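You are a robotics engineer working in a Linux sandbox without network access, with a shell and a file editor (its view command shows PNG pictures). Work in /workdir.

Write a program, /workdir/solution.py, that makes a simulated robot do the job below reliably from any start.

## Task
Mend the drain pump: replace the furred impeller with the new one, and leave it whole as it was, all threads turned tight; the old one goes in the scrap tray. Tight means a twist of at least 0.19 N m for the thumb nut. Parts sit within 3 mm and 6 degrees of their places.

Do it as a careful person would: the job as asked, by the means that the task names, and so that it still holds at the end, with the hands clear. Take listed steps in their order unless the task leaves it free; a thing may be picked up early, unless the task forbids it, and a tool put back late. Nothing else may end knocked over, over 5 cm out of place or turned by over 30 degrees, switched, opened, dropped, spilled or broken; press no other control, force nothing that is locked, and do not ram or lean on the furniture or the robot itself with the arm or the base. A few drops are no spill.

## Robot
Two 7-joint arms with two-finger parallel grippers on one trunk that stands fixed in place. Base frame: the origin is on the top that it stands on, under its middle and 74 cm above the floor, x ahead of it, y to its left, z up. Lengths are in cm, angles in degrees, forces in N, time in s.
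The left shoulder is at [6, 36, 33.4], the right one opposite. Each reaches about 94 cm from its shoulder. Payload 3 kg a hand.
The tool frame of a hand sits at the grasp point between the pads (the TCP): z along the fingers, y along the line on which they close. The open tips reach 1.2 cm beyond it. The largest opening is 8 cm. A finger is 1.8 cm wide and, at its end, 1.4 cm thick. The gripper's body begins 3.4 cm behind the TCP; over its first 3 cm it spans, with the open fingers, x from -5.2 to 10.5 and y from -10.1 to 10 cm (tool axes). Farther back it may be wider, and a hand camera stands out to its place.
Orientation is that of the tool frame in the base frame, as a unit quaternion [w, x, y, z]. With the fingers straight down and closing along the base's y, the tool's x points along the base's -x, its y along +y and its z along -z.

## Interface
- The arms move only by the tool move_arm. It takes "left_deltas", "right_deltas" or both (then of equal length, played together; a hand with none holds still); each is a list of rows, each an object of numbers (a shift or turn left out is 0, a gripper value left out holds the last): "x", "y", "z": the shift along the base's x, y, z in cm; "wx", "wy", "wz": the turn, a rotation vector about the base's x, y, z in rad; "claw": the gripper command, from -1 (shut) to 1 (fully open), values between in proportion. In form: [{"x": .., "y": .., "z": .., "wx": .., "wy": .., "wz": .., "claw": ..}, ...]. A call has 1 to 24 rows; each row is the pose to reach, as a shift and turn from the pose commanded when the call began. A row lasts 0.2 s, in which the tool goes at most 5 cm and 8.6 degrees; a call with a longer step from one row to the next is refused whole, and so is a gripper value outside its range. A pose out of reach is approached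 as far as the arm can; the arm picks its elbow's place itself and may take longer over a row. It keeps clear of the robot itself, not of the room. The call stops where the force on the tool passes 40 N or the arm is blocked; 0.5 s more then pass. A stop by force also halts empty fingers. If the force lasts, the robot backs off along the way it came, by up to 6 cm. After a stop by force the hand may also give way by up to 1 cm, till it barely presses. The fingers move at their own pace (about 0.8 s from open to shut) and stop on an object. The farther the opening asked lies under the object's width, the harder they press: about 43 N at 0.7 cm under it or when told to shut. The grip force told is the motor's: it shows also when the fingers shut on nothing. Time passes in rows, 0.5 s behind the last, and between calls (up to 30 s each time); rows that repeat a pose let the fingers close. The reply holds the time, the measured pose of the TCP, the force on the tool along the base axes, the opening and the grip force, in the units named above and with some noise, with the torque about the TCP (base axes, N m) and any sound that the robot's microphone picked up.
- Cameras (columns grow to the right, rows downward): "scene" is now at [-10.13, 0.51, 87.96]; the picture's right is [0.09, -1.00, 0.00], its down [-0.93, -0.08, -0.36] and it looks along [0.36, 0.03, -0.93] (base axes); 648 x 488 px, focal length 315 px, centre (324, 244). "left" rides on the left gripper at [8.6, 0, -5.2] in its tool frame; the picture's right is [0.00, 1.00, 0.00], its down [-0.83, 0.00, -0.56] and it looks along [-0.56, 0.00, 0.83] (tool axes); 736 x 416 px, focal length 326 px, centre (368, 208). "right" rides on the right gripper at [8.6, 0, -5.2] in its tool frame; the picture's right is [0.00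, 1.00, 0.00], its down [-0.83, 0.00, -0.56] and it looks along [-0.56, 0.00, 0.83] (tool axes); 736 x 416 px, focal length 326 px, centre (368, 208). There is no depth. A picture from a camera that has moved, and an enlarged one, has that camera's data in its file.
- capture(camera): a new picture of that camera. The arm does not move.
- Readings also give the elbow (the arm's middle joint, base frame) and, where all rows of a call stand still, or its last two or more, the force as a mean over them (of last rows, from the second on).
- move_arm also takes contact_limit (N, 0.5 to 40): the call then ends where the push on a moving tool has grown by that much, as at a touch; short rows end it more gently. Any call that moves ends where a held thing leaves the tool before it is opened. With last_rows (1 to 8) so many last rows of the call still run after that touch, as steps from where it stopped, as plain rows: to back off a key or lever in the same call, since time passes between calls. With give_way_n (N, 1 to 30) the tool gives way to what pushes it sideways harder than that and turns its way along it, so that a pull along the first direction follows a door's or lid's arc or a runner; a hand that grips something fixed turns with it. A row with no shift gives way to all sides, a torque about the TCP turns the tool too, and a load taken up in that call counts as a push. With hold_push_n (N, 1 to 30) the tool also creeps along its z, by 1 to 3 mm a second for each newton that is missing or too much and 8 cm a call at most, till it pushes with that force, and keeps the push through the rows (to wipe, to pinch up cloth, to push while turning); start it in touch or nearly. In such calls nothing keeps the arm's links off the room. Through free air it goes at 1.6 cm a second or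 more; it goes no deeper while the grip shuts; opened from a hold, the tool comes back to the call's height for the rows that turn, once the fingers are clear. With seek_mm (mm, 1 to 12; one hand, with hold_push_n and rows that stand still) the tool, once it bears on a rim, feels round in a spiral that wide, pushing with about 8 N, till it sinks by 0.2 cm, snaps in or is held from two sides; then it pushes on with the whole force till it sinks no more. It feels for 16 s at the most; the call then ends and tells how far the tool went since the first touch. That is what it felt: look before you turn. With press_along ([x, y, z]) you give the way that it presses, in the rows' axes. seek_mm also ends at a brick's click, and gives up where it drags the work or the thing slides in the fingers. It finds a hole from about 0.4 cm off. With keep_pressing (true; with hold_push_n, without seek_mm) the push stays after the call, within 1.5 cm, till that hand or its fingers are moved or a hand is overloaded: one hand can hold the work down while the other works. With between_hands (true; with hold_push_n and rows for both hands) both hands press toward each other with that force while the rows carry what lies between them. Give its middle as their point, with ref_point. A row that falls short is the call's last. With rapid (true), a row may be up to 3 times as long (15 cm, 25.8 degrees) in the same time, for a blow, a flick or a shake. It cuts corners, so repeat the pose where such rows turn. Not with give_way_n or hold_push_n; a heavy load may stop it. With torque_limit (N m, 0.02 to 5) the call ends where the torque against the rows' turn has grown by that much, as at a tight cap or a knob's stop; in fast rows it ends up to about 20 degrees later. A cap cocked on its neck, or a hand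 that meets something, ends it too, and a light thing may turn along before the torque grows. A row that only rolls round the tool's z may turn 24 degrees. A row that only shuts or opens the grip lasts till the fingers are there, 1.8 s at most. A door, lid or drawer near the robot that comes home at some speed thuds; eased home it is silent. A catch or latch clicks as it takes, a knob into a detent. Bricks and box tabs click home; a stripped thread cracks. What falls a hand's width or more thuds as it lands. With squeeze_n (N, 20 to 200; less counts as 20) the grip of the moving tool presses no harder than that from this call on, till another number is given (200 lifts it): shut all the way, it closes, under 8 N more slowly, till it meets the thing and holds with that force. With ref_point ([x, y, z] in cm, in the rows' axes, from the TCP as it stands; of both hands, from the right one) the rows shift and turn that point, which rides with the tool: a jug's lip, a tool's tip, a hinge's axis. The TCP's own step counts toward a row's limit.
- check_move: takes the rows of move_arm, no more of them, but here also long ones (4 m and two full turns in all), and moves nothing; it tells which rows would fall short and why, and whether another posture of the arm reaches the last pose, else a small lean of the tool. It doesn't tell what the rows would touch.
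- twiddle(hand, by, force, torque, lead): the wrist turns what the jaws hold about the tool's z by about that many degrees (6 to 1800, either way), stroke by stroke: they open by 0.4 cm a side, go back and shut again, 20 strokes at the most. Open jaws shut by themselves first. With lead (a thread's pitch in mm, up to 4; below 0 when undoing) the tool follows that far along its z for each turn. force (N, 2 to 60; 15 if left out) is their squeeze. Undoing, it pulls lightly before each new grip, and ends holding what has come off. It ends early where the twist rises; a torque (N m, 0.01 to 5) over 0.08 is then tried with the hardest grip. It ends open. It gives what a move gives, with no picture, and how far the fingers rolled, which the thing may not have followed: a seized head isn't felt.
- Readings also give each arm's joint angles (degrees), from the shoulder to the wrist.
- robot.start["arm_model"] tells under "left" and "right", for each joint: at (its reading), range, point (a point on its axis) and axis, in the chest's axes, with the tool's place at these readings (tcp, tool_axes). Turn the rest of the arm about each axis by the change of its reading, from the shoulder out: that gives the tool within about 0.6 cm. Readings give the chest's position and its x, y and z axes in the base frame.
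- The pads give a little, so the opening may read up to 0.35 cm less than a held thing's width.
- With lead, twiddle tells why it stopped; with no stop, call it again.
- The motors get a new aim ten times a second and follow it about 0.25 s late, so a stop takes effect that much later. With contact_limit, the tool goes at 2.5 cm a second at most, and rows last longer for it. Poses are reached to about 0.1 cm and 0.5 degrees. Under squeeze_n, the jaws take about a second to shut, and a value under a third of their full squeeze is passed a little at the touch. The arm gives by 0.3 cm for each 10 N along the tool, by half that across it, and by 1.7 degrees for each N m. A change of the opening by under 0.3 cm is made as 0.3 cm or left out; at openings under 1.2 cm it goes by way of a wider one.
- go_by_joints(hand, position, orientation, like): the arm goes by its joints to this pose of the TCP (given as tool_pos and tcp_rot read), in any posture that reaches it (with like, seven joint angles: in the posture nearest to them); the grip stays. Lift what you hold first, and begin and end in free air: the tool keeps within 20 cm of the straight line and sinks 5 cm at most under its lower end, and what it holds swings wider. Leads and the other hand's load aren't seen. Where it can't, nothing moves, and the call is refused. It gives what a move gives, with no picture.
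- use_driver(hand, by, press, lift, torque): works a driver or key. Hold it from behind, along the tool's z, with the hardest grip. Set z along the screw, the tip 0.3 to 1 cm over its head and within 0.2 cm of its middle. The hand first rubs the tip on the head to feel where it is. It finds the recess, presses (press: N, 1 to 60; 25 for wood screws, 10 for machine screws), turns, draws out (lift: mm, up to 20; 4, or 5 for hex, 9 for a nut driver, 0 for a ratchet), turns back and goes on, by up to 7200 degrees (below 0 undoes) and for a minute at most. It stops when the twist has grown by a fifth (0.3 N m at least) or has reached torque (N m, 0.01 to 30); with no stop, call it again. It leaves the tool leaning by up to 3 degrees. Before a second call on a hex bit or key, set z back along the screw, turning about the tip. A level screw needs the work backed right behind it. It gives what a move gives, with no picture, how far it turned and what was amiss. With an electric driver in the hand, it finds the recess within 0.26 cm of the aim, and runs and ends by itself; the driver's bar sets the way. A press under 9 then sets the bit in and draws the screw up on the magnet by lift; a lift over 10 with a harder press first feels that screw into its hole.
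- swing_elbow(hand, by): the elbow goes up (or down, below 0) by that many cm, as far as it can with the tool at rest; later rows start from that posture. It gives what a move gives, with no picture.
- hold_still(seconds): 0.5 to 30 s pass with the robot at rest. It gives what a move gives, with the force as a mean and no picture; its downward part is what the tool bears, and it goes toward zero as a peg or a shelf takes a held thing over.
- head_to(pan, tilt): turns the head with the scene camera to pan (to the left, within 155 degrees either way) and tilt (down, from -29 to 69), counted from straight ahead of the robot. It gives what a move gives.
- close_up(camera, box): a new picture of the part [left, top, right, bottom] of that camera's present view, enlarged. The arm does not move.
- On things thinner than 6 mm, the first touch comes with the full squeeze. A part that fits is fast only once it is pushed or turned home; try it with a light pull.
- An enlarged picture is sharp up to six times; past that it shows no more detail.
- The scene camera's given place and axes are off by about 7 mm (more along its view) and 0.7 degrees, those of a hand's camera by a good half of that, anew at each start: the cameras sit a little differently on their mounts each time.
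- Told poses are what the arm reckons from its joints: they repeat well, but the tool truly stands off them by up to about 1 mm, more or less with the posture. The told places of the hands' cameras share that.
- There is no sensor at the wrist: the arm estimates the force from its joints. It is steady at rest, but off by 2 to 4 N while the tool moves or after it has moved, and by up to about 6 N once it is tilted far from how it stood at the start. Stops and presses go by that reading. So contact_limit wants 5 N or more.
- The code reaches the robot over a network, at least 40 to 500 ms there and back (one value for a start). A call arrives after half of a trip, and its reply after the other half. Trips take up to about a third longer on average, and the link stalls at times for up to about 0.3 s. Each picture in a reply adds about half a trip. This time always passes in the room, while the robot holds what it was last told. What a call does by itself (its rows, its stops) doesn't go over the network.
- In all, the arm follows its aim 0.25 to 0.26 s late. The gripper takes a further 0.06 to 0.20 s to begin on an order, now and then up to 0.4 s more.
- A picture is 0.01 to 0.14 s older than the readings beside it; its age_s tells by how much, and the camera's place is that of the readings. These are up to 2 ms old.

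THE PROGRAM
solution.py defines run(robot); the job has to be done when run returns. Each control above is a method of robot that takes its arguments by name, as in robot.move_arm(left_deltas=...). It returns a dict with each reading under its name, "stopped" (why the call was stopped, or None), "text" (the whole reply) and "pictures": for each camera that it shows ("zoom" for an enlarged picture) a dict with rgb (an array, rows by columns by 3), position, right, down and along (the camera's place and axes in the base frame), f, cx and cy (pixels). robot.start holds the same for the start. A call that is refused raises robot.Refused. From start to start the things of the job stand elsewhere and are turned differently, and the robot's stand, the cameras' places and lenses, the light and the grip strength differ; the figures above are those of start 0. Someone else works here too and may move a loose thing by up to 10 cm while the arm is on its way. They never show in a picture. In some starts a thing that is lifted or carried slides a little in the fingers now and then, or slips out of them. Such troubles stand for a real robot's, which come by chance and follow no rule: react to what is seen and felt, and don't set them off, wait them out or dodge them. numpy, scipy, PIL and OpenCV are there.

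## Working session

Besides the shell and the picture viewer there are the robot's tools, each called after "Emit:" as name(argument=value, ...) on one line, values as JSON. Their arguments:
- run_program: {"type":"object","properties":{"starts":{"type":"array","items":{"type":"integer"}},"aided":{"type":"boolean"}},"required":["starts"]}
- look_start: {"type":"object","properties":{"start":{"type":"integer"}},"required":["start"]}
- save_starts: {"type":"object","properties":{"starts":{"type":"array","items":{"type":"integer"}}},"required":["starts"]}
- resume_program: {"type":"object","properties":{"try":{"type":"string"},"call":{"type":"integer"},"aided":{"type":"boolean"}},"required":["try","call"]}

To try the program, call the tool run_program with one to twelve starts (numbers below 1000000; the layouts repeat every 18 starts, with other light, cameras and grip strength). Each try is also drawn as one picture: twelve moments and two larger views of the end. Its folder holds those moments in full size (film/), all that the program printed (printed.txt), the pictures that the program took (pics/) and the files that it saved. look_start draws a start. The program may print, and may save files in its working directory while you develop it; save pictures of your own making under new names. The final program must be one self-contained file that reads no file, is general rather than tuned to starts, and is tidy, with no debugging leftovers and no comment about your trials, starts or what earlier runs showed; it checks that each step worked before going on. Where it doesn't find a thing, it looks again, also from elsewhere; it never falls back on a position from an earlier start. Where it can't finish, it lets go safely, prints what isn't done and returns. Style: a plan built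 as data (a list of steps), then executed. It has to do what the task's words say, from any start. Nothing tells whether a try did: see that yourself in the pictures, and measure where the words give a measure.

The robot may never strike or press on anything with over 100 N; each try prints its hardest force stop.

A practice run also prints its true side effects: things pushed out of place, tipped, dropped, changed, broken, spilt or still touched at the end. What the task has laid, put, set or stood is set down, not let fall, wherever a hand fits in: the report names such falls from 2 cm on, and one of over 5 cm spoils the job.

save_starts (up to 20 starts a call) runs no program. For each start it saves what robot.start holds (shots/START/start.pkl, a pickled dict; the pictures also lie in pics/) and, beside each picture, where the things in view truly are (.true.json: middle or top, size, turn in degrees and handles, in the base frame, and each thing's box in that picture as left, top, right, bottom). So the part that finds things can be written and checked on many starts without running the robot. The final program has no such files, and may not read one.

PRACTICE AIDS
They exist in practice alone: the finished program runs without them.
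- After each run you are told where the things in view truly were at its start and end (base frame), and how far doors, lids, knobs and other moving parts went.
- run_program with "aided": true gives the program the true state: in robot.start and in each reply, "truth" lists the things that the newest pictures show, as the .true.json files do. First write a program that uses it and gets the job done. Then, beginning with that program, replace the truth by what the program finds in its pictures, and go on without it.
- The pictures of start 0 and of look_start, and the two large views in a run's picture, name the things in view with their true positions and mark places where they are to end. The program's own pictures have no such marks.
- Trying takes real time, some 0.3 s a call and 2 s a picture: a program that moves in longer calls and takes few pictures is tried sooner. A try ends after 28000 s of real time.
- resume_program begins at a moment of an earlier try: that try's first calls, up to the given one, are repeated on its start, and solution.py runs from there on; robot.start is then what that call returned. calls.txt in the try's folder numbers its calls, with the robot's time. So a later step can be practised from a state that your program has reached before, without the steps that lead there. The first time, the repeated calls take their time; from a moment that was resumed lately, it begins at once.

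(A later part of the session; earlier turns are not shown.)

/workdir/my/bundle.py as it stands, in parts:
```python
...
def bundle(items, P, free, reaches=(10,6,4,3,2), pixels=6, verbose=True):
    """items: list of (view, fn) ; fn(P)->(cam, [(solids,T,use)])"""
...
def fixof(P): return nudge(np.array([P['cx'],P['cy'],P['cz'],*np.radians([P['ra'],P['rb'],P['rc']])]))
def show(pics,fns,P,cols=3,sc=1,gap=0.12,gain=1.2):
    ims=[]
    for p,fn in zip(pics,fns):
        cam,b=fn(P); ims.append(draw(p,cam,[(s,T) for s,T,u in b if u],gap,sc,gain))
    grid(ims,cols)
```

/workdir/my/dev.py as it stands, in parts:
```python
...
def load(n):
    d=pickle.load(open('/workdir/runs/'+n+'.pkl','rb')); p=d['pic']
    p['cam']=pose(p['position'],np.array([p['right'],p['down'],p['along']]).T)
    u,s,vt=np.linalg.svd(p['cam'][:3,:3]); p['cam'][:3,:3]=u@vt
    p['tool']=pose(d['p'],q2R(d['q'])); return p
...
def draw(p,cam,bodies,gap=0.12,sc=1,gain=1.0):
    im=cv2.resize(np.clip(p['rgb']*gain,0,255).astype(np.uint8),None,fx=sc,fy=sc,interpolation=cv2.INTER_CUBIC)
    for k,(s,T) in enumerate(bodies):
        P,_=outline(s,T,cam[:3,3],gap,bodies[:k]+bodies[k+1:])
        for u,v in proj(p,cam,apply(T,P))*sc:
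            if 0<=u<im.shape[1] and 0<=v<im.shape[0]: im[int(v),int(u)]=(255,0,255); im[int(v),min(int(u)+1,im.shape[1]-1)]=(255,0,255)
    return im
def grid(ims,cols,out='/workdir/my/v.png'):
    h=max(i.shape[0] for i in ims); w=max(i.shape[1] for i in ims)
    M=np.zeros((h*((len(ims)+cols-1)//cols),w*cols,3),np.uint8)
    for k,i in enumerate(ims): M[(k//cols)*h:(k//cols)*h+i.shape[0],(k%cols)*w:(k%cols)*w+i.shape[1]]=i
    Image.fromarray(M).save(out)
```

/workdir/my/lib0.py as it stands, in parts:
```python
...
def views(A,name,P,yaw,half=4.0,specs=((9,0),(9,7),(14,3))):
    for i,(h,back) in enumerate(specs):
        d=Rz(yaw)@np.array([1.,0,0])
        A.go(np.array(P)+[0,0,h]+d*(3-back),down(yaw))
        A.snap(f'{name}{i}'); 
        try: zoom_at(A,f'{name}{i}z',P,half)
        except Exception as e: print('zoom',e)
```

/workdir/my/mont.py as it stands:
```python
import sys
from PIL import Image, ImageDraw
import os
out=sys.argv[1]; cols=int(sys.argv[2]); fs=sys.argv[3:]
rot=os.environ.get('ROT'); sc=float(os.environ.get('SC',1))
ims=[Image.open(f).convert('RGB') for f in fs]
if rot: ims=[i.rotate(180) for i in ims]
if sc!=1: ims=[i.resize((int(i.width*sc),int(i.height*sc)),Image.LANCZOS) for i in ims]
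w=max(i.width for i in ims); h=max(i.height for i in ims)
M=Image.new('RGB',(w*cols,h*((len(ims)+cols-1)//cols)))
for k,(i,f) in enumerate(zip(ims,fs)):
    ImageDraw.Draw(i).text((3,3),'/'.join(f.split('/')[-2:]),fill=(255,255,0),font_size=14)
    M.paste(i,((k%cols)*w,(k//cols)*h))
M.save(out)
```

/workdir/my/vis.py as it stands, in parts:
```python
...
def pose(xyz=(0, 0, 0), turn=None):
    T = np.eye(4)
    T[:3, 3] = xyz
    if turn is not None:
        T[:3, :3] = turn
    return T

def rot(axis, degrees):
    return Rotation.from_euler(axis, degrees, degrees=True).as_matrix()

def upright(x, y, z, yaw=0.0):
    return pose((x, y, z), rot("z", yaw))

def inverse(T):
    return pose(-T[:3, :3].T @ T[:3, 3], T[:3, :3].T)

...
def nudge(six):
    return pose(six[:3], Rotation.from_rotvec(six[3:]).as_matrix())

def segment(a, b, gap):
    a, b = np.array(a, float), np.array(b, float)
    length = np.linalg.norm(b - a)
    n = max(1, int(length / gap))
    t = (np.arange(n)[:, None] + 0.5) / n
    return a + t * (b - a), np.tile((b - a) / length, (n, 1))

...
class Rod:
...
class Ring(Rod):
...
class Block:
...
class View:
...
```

View /workdir/my/v.png

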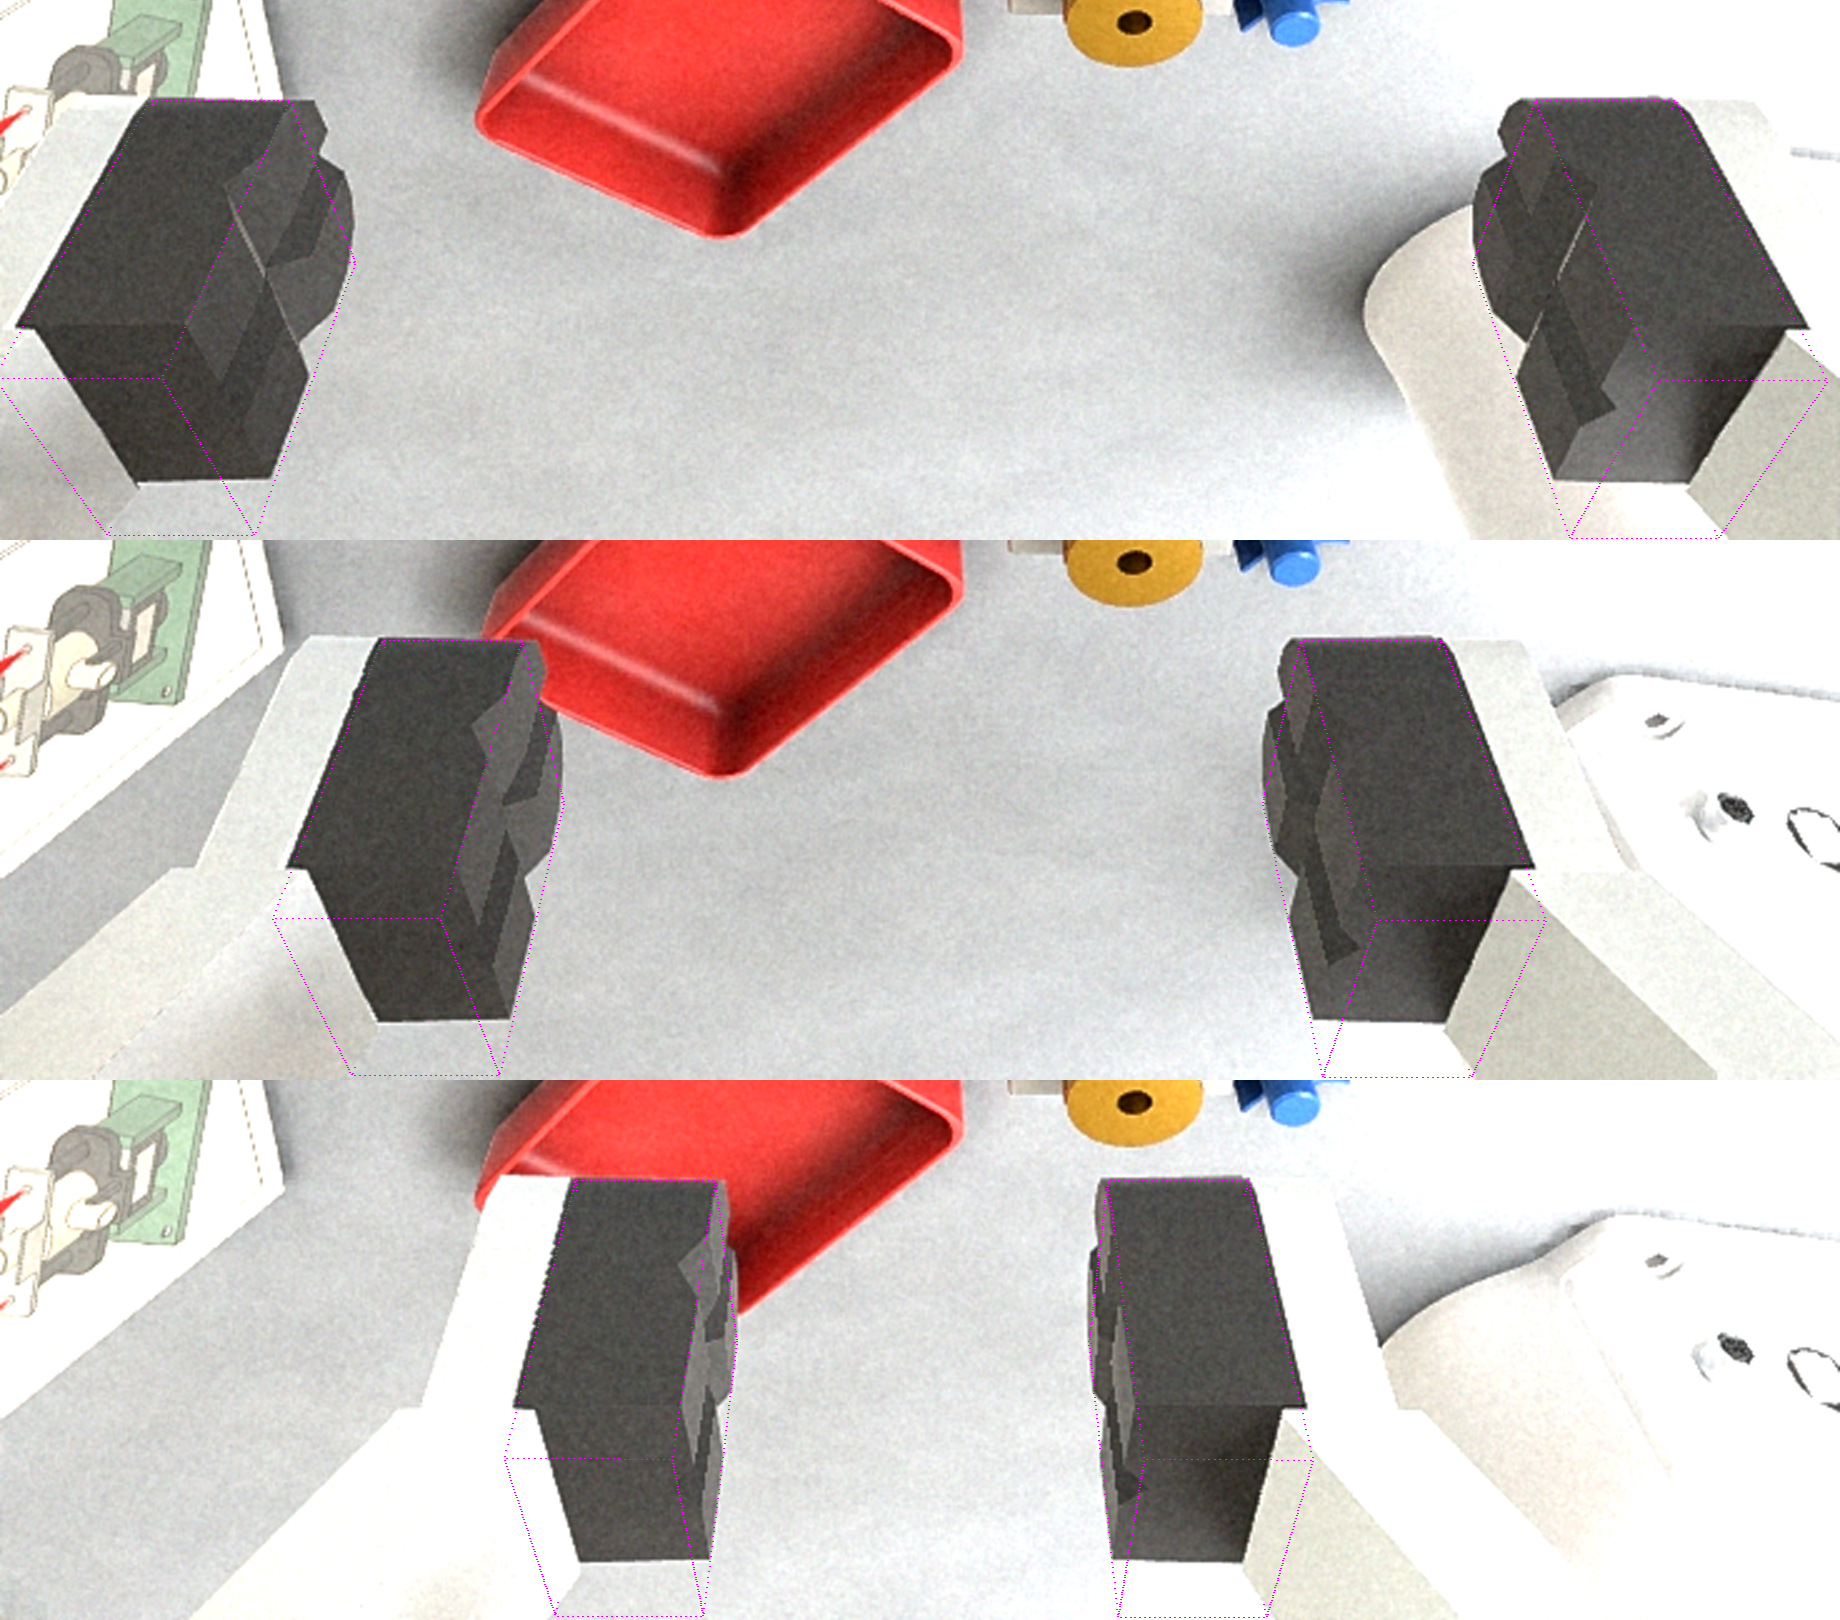

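```bash
cd /workdir && cat >> my/vis.py <<'EOF'

class Lines:
    def __init__(self, *pairs):
        self.pairs = pairs
    def edges(self, eye, gap):
        return [segment(a, b, gap) for a, b in self.pairs]
    def hides(self, eye, points):
        return np.zeros(len(points), bool)

MOUNT = pose((8.626, 0, -5.183), Rotation.from_matrix(np.array([[0, 1, 0], [-0.8271, 0, -0.5621], [-0.5621, 0, 0.8271]]).T).as_matrix())
EOF
cat > my/b3.py <<'EOF'
from bundle import *
import pickle
P=pickle.load(open('my/P1.pkl','rb'))
P.update(nz=12.5,ny=4.6,pz=11.1,l=6,w=2.2,iz=12.8,pb=10.7,tz=12.4,tl=2.2,tw=1.92,dz=0,nr=1.25,ir=1.3,qx=0,qy=0,qyaw=0,hx=0,hy=0,
 b0=-5,b1=6,by=8.5,bz=.6,s0=-3.75,s1=4.7,sy=7.2,sr=.4,sz=.75,fx=3.4,fy=6,fb=6.5,pr=.55,sdr=.3,sdz=11.9,sdt=.16,sdc=.2,hr=2.8,oy=-.8,oz=8.8,orad=.95,ol=6.1,
 ax=.88,ay=.92,az=.92,ab=-.6,ai=0,ch=1.4,sh=.42,wr=.6,wz=7.6,shz=9,shc=.25,sht=.17,bor=2.35,
 dr=1.95,dt=.25,ur=.7,uc=.12,ut=.6,vz=1.25,vr=1.9,vt=.09,iyaw=0,ix=0,iy=0,il=7.7)
def body(P): return [Block((P['b0'],P['b1']),(-P['by'],P['by']),(0,P['bz']),trim=.3)]+[Ring(P['sr'],P['sz'],(x,s*P['sy'],0)) for x in (P['s0'],P['s1']) for s in (-1,1)]+[
  Block((-P['fx'],P['fx']),(-P['fy'],P['fy']),(P['fb'],7),trim=1.6),Block((-5.6,-3.4),(-2.8,1.2),(6.5,7),drawn=False),Block((-5,-4),(-2.6,-1.8),(7,9.4),drawn=False),Block((-5,-4),(.2,1),(7,9.4),drawn=False),
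  Block((-3,5.8),(-2.5,2.5),(.6,5),drawn=False),Block((-2.5,2.5),(-4.3,4.3),(.6,6.5),drawn=False)]+[r for s in (-1,1) for r in (Rod(P['pr'],7,10.7,(0,s*4.6,0),rims=''),Rod(P['sdr'],10.7,P['sdz']-P['sdc'],(0,s*4.6,0),rims=''),Ring(P['sdt'],P['sdz'],(0,s*4.6,0)))]
def shaft(P): return [Ring(P['wr'],P['wz']),Rod(.3,P['wz'],P['shz']-P['shc'],rims=''),Ring(P['sht'],P['shz'])]
def nut(P,y): return [Rod(P['nr'],P['nlow'],P['nz'],(0,y,0),rims='h'),Ring(P['nh'],P['nz'],(0,y,0))]
def hous(P): return [Rod(P['hr'],7,10.7),Rod(P['ir'],10.7,P['iz']-P['ic'],rims=''),Ring(P['ib'],P['iz']),Rod(P['orad'],2.7,P['ol'],(0,P['oy'],P['oz']),rot('y',-90),rims='h')]
def plate(P): return [Block((-P['w'],P['w']),(-P['l'],P['l']),(P['pb'],P['pz']),trim=.05),Ring(P['ch'],P['pz']),Ring(P['sh'],P['pz'],(0,4.6,0)),Ring(P['sh'],P['pz'],(0,-4.6,0))]+[Block((s*P['tw'],s*P['w']),(-P['tl'],P['tl']),(P['pz']-.2,P['tz']),trim=.05) for s in (-1,1)]
def imp(P): return [Rod(P['dr'],0,P['dt']),Rod(P['ur'],P['vz'],2.5-P['uc'],rims=''),Rod(P['ur'],0,P['vz'],rims='',sides=False),Ring(P['ut'],2.5)]+[Block((.7,P['vr']),(-P['vt'],P['vt']),(P['dt']-.1,P['vz']),yaw=90+60*k) for k in range(6)]
def pads(P,w):
    out=[]
    for s in (-1,1):
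        i,o=s*(w/2+P['ai']),s*(w/2+P['ay']); x=P['ax']
        out+=[Lines(((x,i,P['az']),(x,o,P['az'])),((x,o,.8),(x,o,P['ab'])),((-x,i,P['ab']),(-x,o-s*.1,P['ab'])),((-x,i,P['ab']),(-x,i,.1)))]
    return out
def fingers(w): return [b for s in (-1,1) for b in (Block((-.85,.85),(s*(w/2+.05),s*(w/2+1.4)),(-.55,1.0),drawn=False),Block((-1,1),(s*(w/2+1),s*(w/2+2.6)),(-3.4,-.6),drawn=False))]
def mk(v,stage,w=8):
    def fn(P):
        T=upright(P['px'],P['py'],P['dz'],P['pyaw']); tool=v.told@inverse(MOUNT)
        if stage=='pads': return v.told@fixof(P),[(pads(P,w),tool,1)]
        b=[(body(P),T,1),(fingers(w),tool,0)]
        if stage=='all': b+=[(nut(P,4.6)+nut(P,-4.6),T,1),(plate(P),T,1),(hous(P),T,1)]
        if stage=='plate': b+=[(plate(P),T@upright(P['qx'],P['qy'],0,P['qyaw']),1),(hous(P),T,1)]
        if stage=='hous': b+=[(hous(P),T,1)]
        if stage=='imp': b+=[(imp(P),T@upright(P['ix'],P['iy'],P['il'],P['iyaw']),1)]
        if stage=='shaft': b+=[(shaft(P),T,1)]
        return v.told@fixof(P),b
    return fn
sets=[(f'017_start1/c{k}z','all',8) for k in range(13)]+[(f'017_start1/c{k}','all',8) for k in (1,4,6,10,11)]+[('017_start1/w8','pads',7.99),('017_start1/w5','pads',5),('017_start1/w2.5','pads',2.52)]
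sets+=[(f'010_start1/{a}{k}{z}',s,8) for a,s,n in (('plate','plate',3),('hous','hous',3),('imp','imp',3),('impb','imp',2)) for k in range(n) for z in ('z',)]+[(f'011_start1/{a}{k}{z}','shaft',8) for a in ('shaft','shaftb') for k in range(2) for z in ('z','')]
if __name__=='__main__':
    pics=[load(n) for n,_,_ in sets]; views=[View(p) for p in pics]; fns=[mk(v,s,w) for v,(_,s,w) in zip(views,sets)]
    free=dict(cx=.2,cy=.2,cz=.2,ra=.3,rb=.3,rc=.3,px=.1,py=.1,pyaw=.3,dz=.1,qx=.1,qy=.1,qyaw=1,iyaw=3)
    free.update({k:.1 for k in 'b0 b1 by bz s0 s1 sy sr sz fx fy fb pr sdr sdz sdt hr oy oz orad ol ay az ab ai ch sh wr wz shz sht dr dt ur ut vz vr vt il nr nh ib ir tl tw'.split()})
    P=bundle(list(zip(views,fns)),P,free,(9,5,3,2),pixels=9)
    pickle.dump(P,open('my/P3.pkl','wb'))
    idx=[3,13,19,22,25,27,31,34]
    show([pics[i] for i in idx],[fns[i] for i in idx],P,cols=2,sc=1.25,gap=.08,gain=1.4)
EOF
time python3 my/b3.py
```

```text
support 0.85 cx=0.095(2) cy=0.125(4) cz=0.635(5) ra=-0.148(9) rb=-0.242(7) rc=0.046(6) px=26.003(1) py=2.014(1) pyaw=0.003(11) dz=0.002(4) qx=0.094(2) qy=0.093(5) qyaw=-0.009(40) iyaw=0.027(36) b0=-5.001(3) b1=6.039(3) by=8.534(5) bz=0.556(10) s0=-3.612(8) s1=4.605(6) sy=7.191(7) sr=0.390(4) sz=0.983(15) fx=3.364(1) fy=5.948(4) fb=6.301(13) pr=0.626(1) sdr=0.305(2) sdz=11.956(7) sdt=0.273(3) hr=2.857(2) oy=-0.801(4) oz=8.612(9) orad=0.959(3) ol=6.006(5) ay=0.926(3) az=0.972(7) ab=-0.524(6) ai=-0.000(4) ch=1.376(4) sh=0.359(9) wr=0.606(2) wz=7.711(5) shz=9.116(6) sht=0.184(3) dr=2.003(1) dt=0.190(4) ur=0.753(2) ut=0.650(2) vz=1.165(3) vr=1.935(2) vt=0.098(1) il=7.719(4) nr=1.248(2) nh=0.303(3) ib=0.974(2) ir=1.303(3) tl=2.174(5) tw=1.908(2)
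real	0m21.253s
user	0m21.700s
sys	0m0.259s
```

View /workdir/my/v.png

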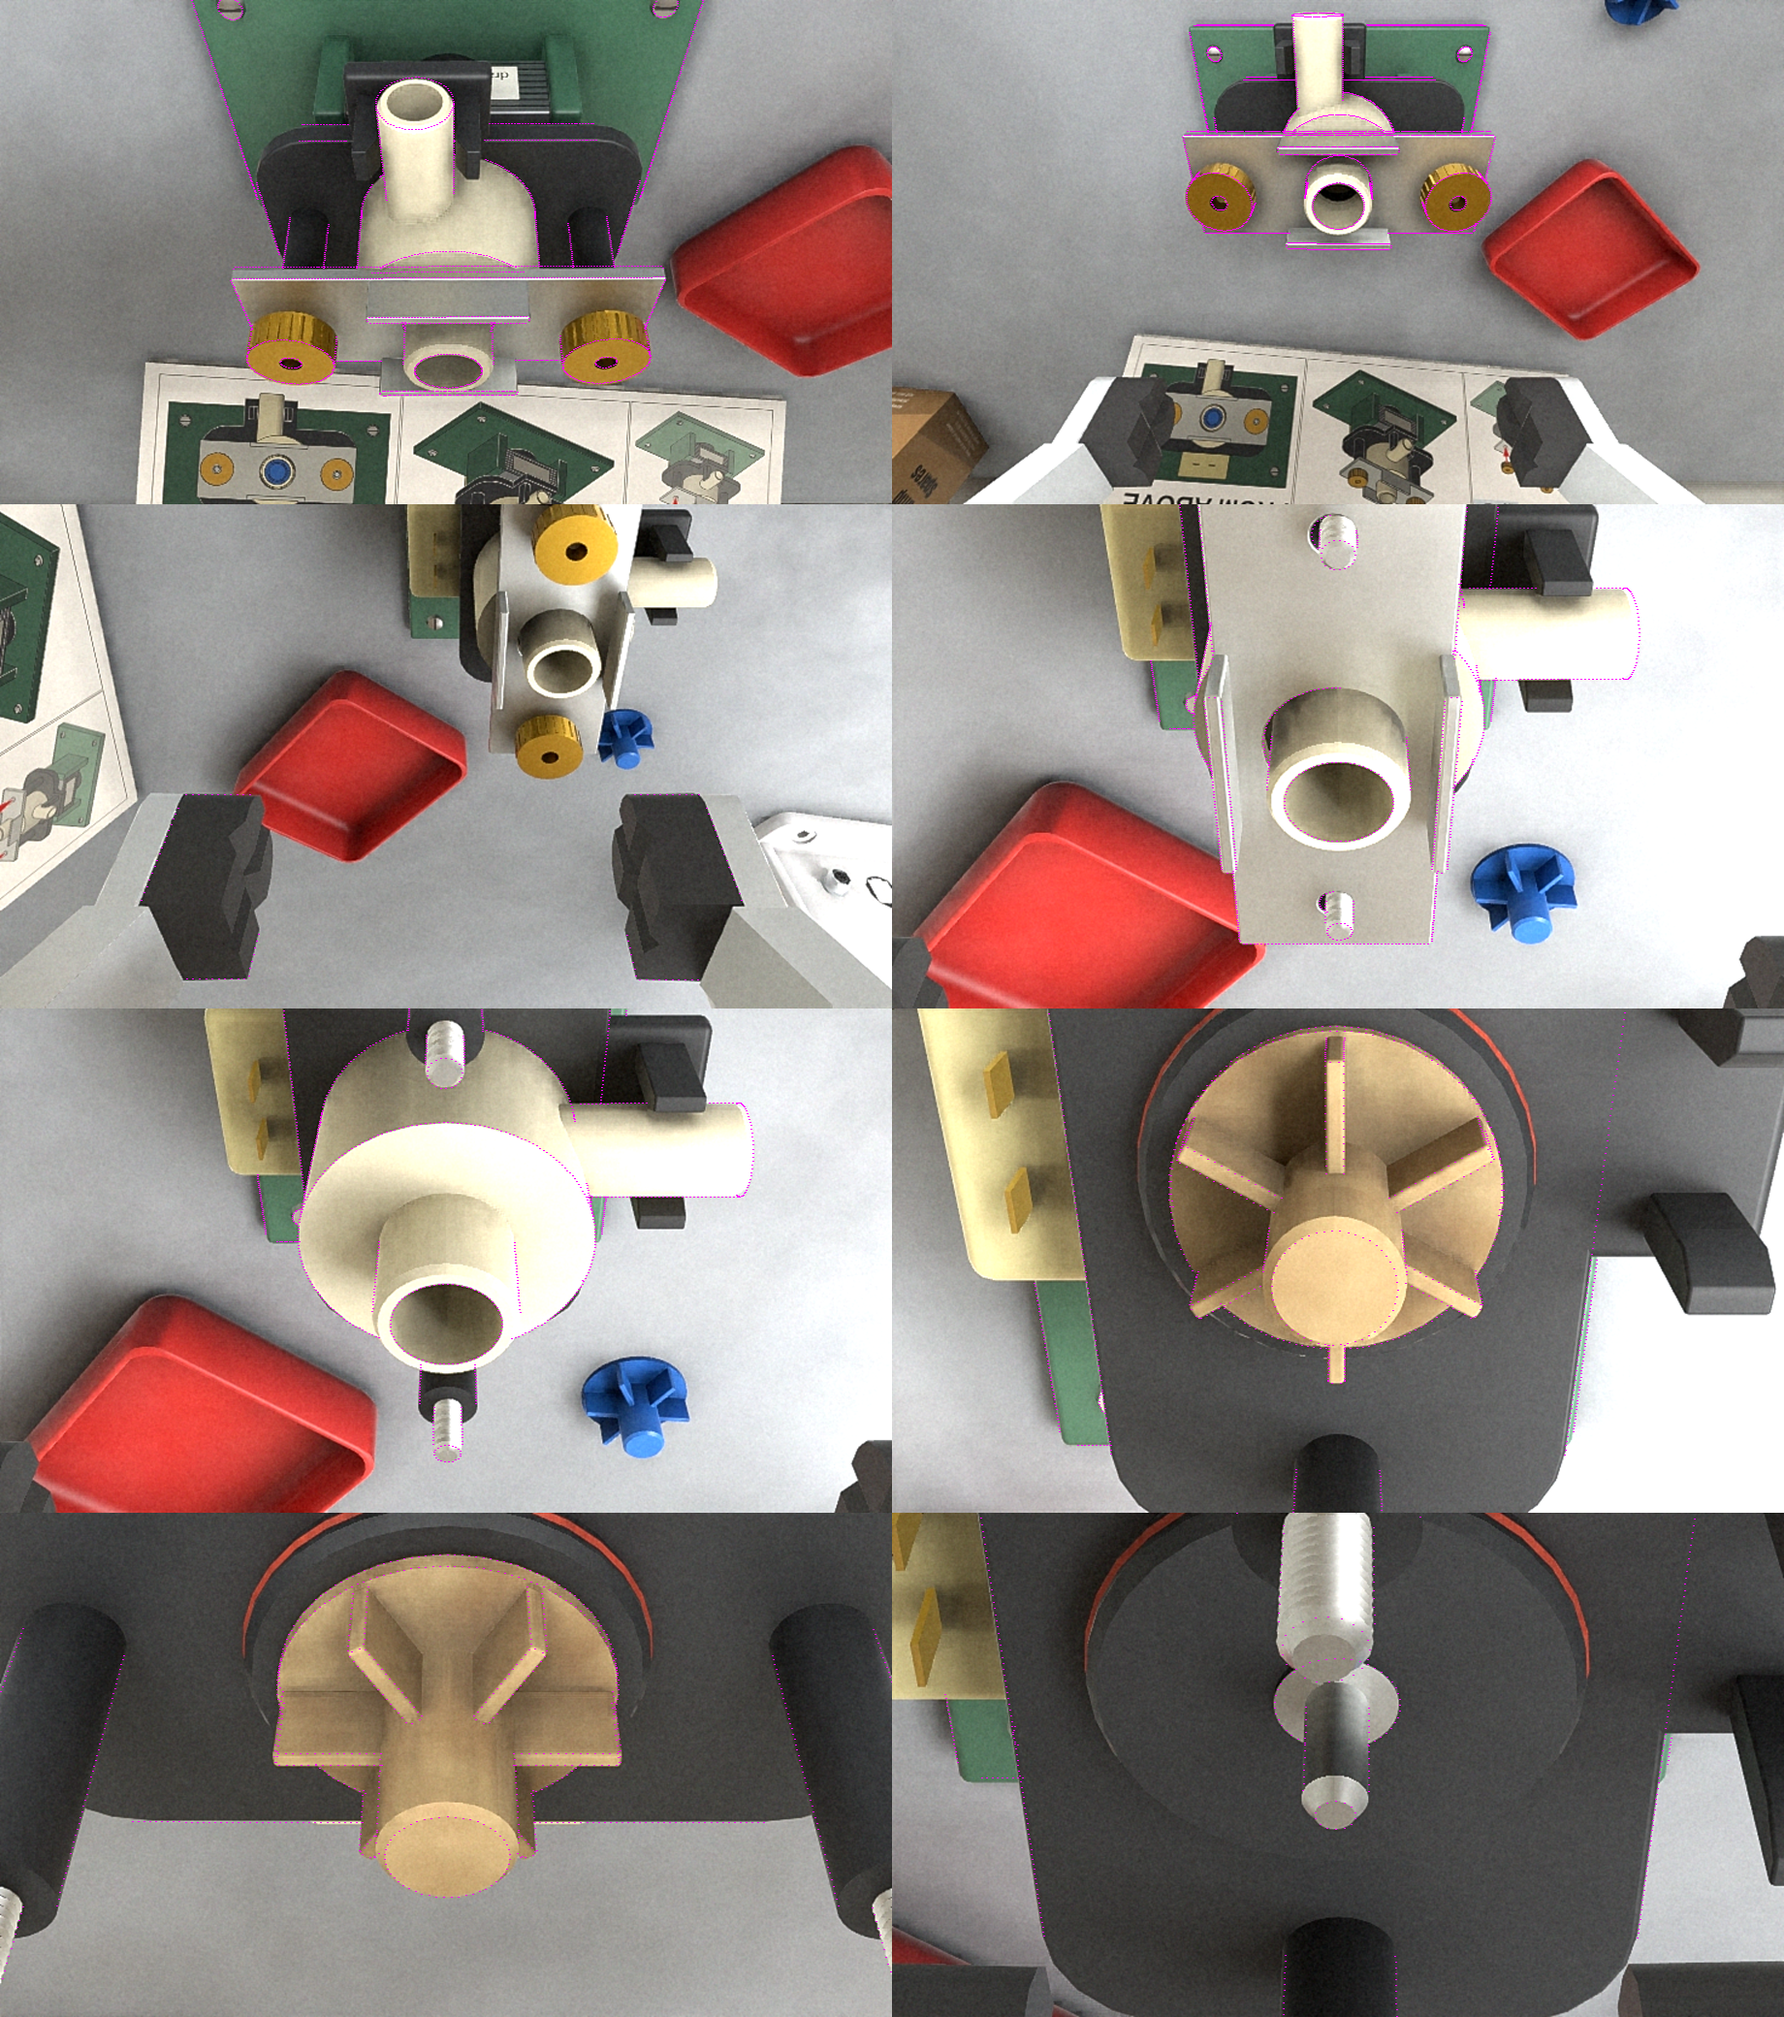

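Emit:
save_starts(starts=[18,19,20,21,22,23,24,25,26,27,28,29,30,31,32,33,34,35,36,37])

```text
shots/18: start.pkl, pics/000_scene.true.json, pics/000_right.true.json, pics/000_left.true.json
shots/19: start.pkl, pics/000_scene.true.json, pics/000_right.true.json, pics/000_left.true.json
shots/20: start.pkl, pics/000_scene.true.json, pics/000_right.true.json, pics/000_left.true.json
shots/21: start.pkl, pics/000_scene.true.json, pics/000_right.true.json, pics/000_left.true.json
shots/22: start.pkl, pics/000_scene.true.json, pics/000_right.true.json, pics/000_left.true.json
shots/23: start.pkl, pics/000_scene.true.json, pics/000_right.true.json, pics/000_left.true.json
shots/24: start.pkl, pics/000_scene.true.json, pics/000_right.true.json, pics/000_left.true.json
shots/25: start.pkl, pics/000_scene.true.json, pics/000_right.true.json, pics/000_left.true.json
shots/26: start.pkl, pics/000_scene.true.json, pics/000_right.true.json, pics/000_left.true.json
shots/27: start.pkl, pics/000_scene.true.json, pics/000_right.true.json, pics/000_left.true.json
shots/28: start.pkl, pics/000_scene.true.json, pics/000_right.true.json, pics/000_left.true.json
shots/29: start.pkl, pics/000_scene.true.json, pics/000_right.true.json, pics/000_left.true.json
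shots/30: start.pkl, pics/000_scene.true.json, pics/000_right.true.json, pics/000_left.true.json
shots/31: start.pkl, pics/000_scene.true.json, pics/000_right.true.json, pics/000_left.true.json
shots/32: start.pkl, pics/000_scene.true.json, pics/000_right.true.json, pics/000_left.true.json
shots/33: start.pkl, pics/000_scene.true.json, pics/000_right.true.json, pics/000_left.true.json
shots/34: start.pkl, pics/000_scene.true.json, pics/000_right.true.json, pics/000_left.true.json
shots/35: start.pkl, pics/000_scene.true.json, pics/000_right.true.json, pics/000_left.true.json
shots/36: start.pkl, pics/000_scene.true.json, pics/000_right.true.json, pics/000_left.true.json
shots/37: start.pkl, pics/000_scene.true.json, pics/000_right.true.json, pics/000_left.true.json
```

```bash
cd /workdir && python3 -c "
import json,glob,pickle,numpy as np
for s in range(18,38):
    d={}
    for f in glob.glob(f'shots/{s}/pics/*.true.json'):
        for t in json.load(open(f))['things']:
            d.setdefault(t['name'],t)
    def g(n):
        t=d.get(n)
        if not t: return '-'
        c=t.get('centre',t.get('top')); return '(%.1f,%.1f) %d'%(c[0],c[1],t['yaw'])
    p=pickle.load(open(f'shots/{s}/start.pkl','rb'))
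    print(s,s%18,'plate',g('clamp plate'),'imp',g('new impeller'),'tray',g('scrap tray'),'leaf',g('drain pump leaflet'),np.round(p['pictures']['scene']['position']),p['left_tool_pos'])
"; SC=0.6 python3 my/mont.py my/v.png 5 $(for s in $(seq 18 37); do echo shots/$s/pics/000_scene.png; done)
```

```text
18 0 plate (26.0,7.0) -90 imp (27.7,-6.1) -73 tray - leaf - [  8. -93.  42.] [49.51, 46.49, 39.7]
19 1 plate (26.0,2.0) -90 imp (19.0,18.6) -126 tray (36.2,20.7) -129 leaf (58.0,2.8) -97 [-37. -51.  99.] [46.66, 31.14, 31.59]
20 2 plate (38.2,-22.6) -45 imp (23.9,-19.5) 52 tray (12.5,-7.4) -42 leaf (67.6,-7.8) -35 [ 75. -86.  67.] [48.34, -3.26, 33.8]
21 3 plate (26.0,7.0) -90 imp (12.0,16.5) -49 tray (28.7,30.9) 162 leaf (48.8,17.2) -90 [-17. -38.  74.] [44.71, 50.1, 38.74]
22 4 plate (31.0,2.0) -90 imp (19.5,17.2) -96 tray (43.7,22.5) -6 leaf (54.7,-8.5) -73 [-46.  47. 105.] [44.32, 34.25, 31.39]
23 5 plate (12.7,-2.8) -135 imp (4.7,-9.8) -49 tray (31.9,11.3) 77 leaf (39.5,-18.1) -150 [43. 49. 85.] [51.65, 16.59, 31.78]
24 6 plate (21.0,-3.0) -90 imp (19.6,28.1) -154 tray (34.7,18.6) 46 leaf (51.2,-16.0) -79 [  4. -76.  67.] [58.44, 37.73, 36.57]
25 7 plate (31.0,17.0) -90 imp (34.5,4.3) -129 tray (26.6,34.2) -91 leaf (50.0,10.1) -95 [-11. -31.  60.] [32.63, 49.72, 38.2]
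26 8 plate (31.0,7.0) -90 imp - tray (49.6,35.2) -122 leaf (54.0,-2.1) -88 [-27. 100.  92.] [45.33, 38.46, 37.23]
27 9 plate (31.0,7.0) -90 imp - tray (17.2,13.9) 113 leaf (56.9,19.4) -78 [ 10. -58.  62.] [50.92, 44.19, 30.31]
28 10 plate (31.0,7.0) -90 imp (34.4,-5.1) 150 tray (14.8,16.1) 18 leaf (57.5,9.4) -106 [-29. -31.  79.] [50.05, 31.47, 37.73]
29 11 plate (31.0,7.0) -90 imp (22.9,22.8) -39 tray (42.6,19.6) 45 leaf (66.2,12.4) -92 [-12. -31.  76.] [44.34, 32.36, 37.62]
30 12 plate (26.0,2.0) -90 imp (34.0,4.4) -56 tray - leaf (55.3,8.4) -87 [-7. 72. 73.] [47.99, 34.51, 40.89]
31 13 plate (26.0,2.0) -90 imp (34.2,0.8) 38 tray (27.4,19.7) 53 leaf (57.3,7.9) -97 [15. 85. 63.] [59.31, 34.41, 35.72]
32 14 plate (31.0,7.0) -90 imp (19.5,26.2) 94 tray (25.9,40.2) -99 leaf (61.7,13.6) -81 [ -4. -24.  89.] [47.44, 47.6, 32.7]
33 15 plate (26.0,2.0) -90 imp - tray (36.6,21.2) -95 leaf (56.8,11.1) -84 [ -1. -91.  85.] [54.39, 36.36, 34.29]
34 16 plate (31.0,7.0) -90 imp (28.7,23.1) -160 tray (15.9,15.1) 127 leaf (58.2,-5.1) -73 [ 20. -64.  72.] [39.91, 43.75, 40.72]
35 17 plate (31.0,2.0) -90 imp (43.0,19.3) 76 tray (36.4,34.0) -122 leaf (61.3,-7.6) -87 [ 10.   0. 104.] [46.74, 35.85, 34.76]
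36 0 plate (26.0,7.0) -90 imp (27.7,-6.1) -73 tray (17.4,22.6) -74 leaf - [-10.   0.  88.] [41.14, 37.94, 36.38]
37 1 plate (26.0,2.0) -90 imp (19.0,18.6) -126 tray (36.2,20.7) -129 leaf (58.0,2.8) -97 [-27. -40.  65.] [45.73, 39.63, 31.39]
```

View /workdir/my/v.png

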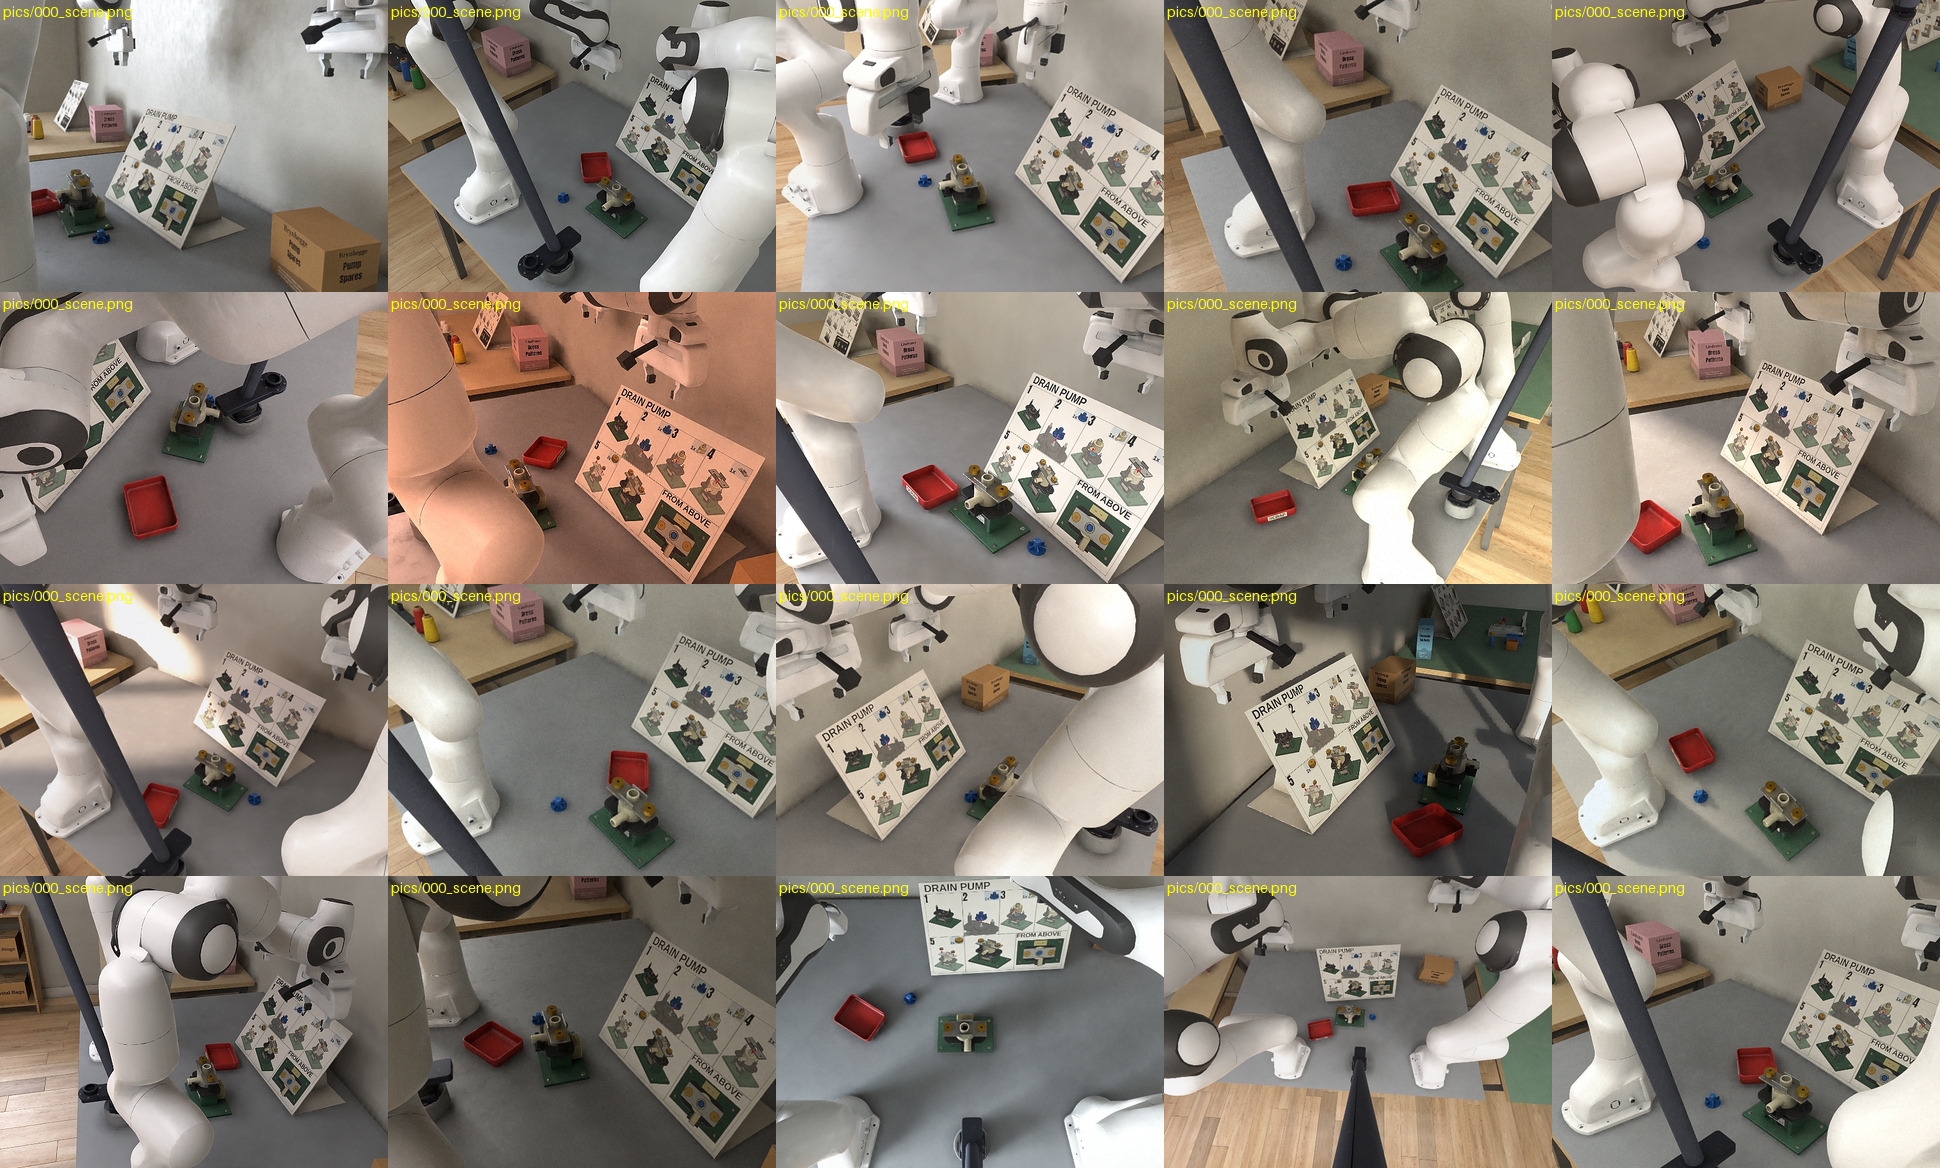

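```bash
cd /workdir && cat > my/b4.py <<'EOF'
from b3 import *
P=pickle.load(open('my/P3.pkl','rb'))
pics=[load(f'017_start1/s{k}') for k in (0,1,4,9,10)]
st=pickle.load(open('shots/1/start.pkl','rb'))['pictures']['scene']
T=upright(26,2,0)
S=body(P)+nut(P,4.6)+nut(P,-4.6)+plate(P)+hous(P)
vs=[View(st)]+[View(p) for p in pics]
best=None
import itertools
for a,b in itertools.product((-.012,0,.012),repeat=2):
    x,s,n=fit([(vs[0],S,lambda x:(vs[0].told@nudge(x),T),())],[.7,.7,1,.012,.012,.012],(8,5,3,2),x=[0,0,0,a,b,0],pixels=3)
    if best is None or s[0]>best[1]: best=(x,s[0])
print(best)
terms=[(v,S,(lambda x,v=v:(v.told@nudge(x),T)),()) for v in vs]
x,s,n=fit(terms,[.7,.7,1,.012,.012,.012],(6,4,3,2),x=best[0]); print(x,s)
H=[Block((-2,2),(-10,10),(-6.4,-3.5)),Block((-2.8,2.8),(-10,10),(-9.5,-6.4)),Block((-5.2,-2.8),(-2,2),(-10.5,-6)),Block((7.6,10.5),(-1.5,1.5),(-7.6,-4.4))]+[Block((-.88,.88),(s*4,s*5.4),(-.5,1.1)) for s in (-1,1)]
ims=[draw(p,p['cam']@nudge(x),[(H,p['tool'])],.15,1.4,1.3)[150:580,100:800] for p in pics]
grid(ims,2)
EOF
python3 my/b4.py
```

```text
(array([ 0.05115529,  0.14608505, -1.18269066, -0.00532591,  0.00468767,
        0.00309757]), np.float64(0.8877338877338877))
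[ 1.54007637e-01  1.02101620e-01 -9.74022191e-01 -6.39173748e-03
  3.03497232e-03 -3.46204664e-04] [0.84193548 0.89099526 0.90688259 0.90588235 0.87407407 0.8986014 ]
```

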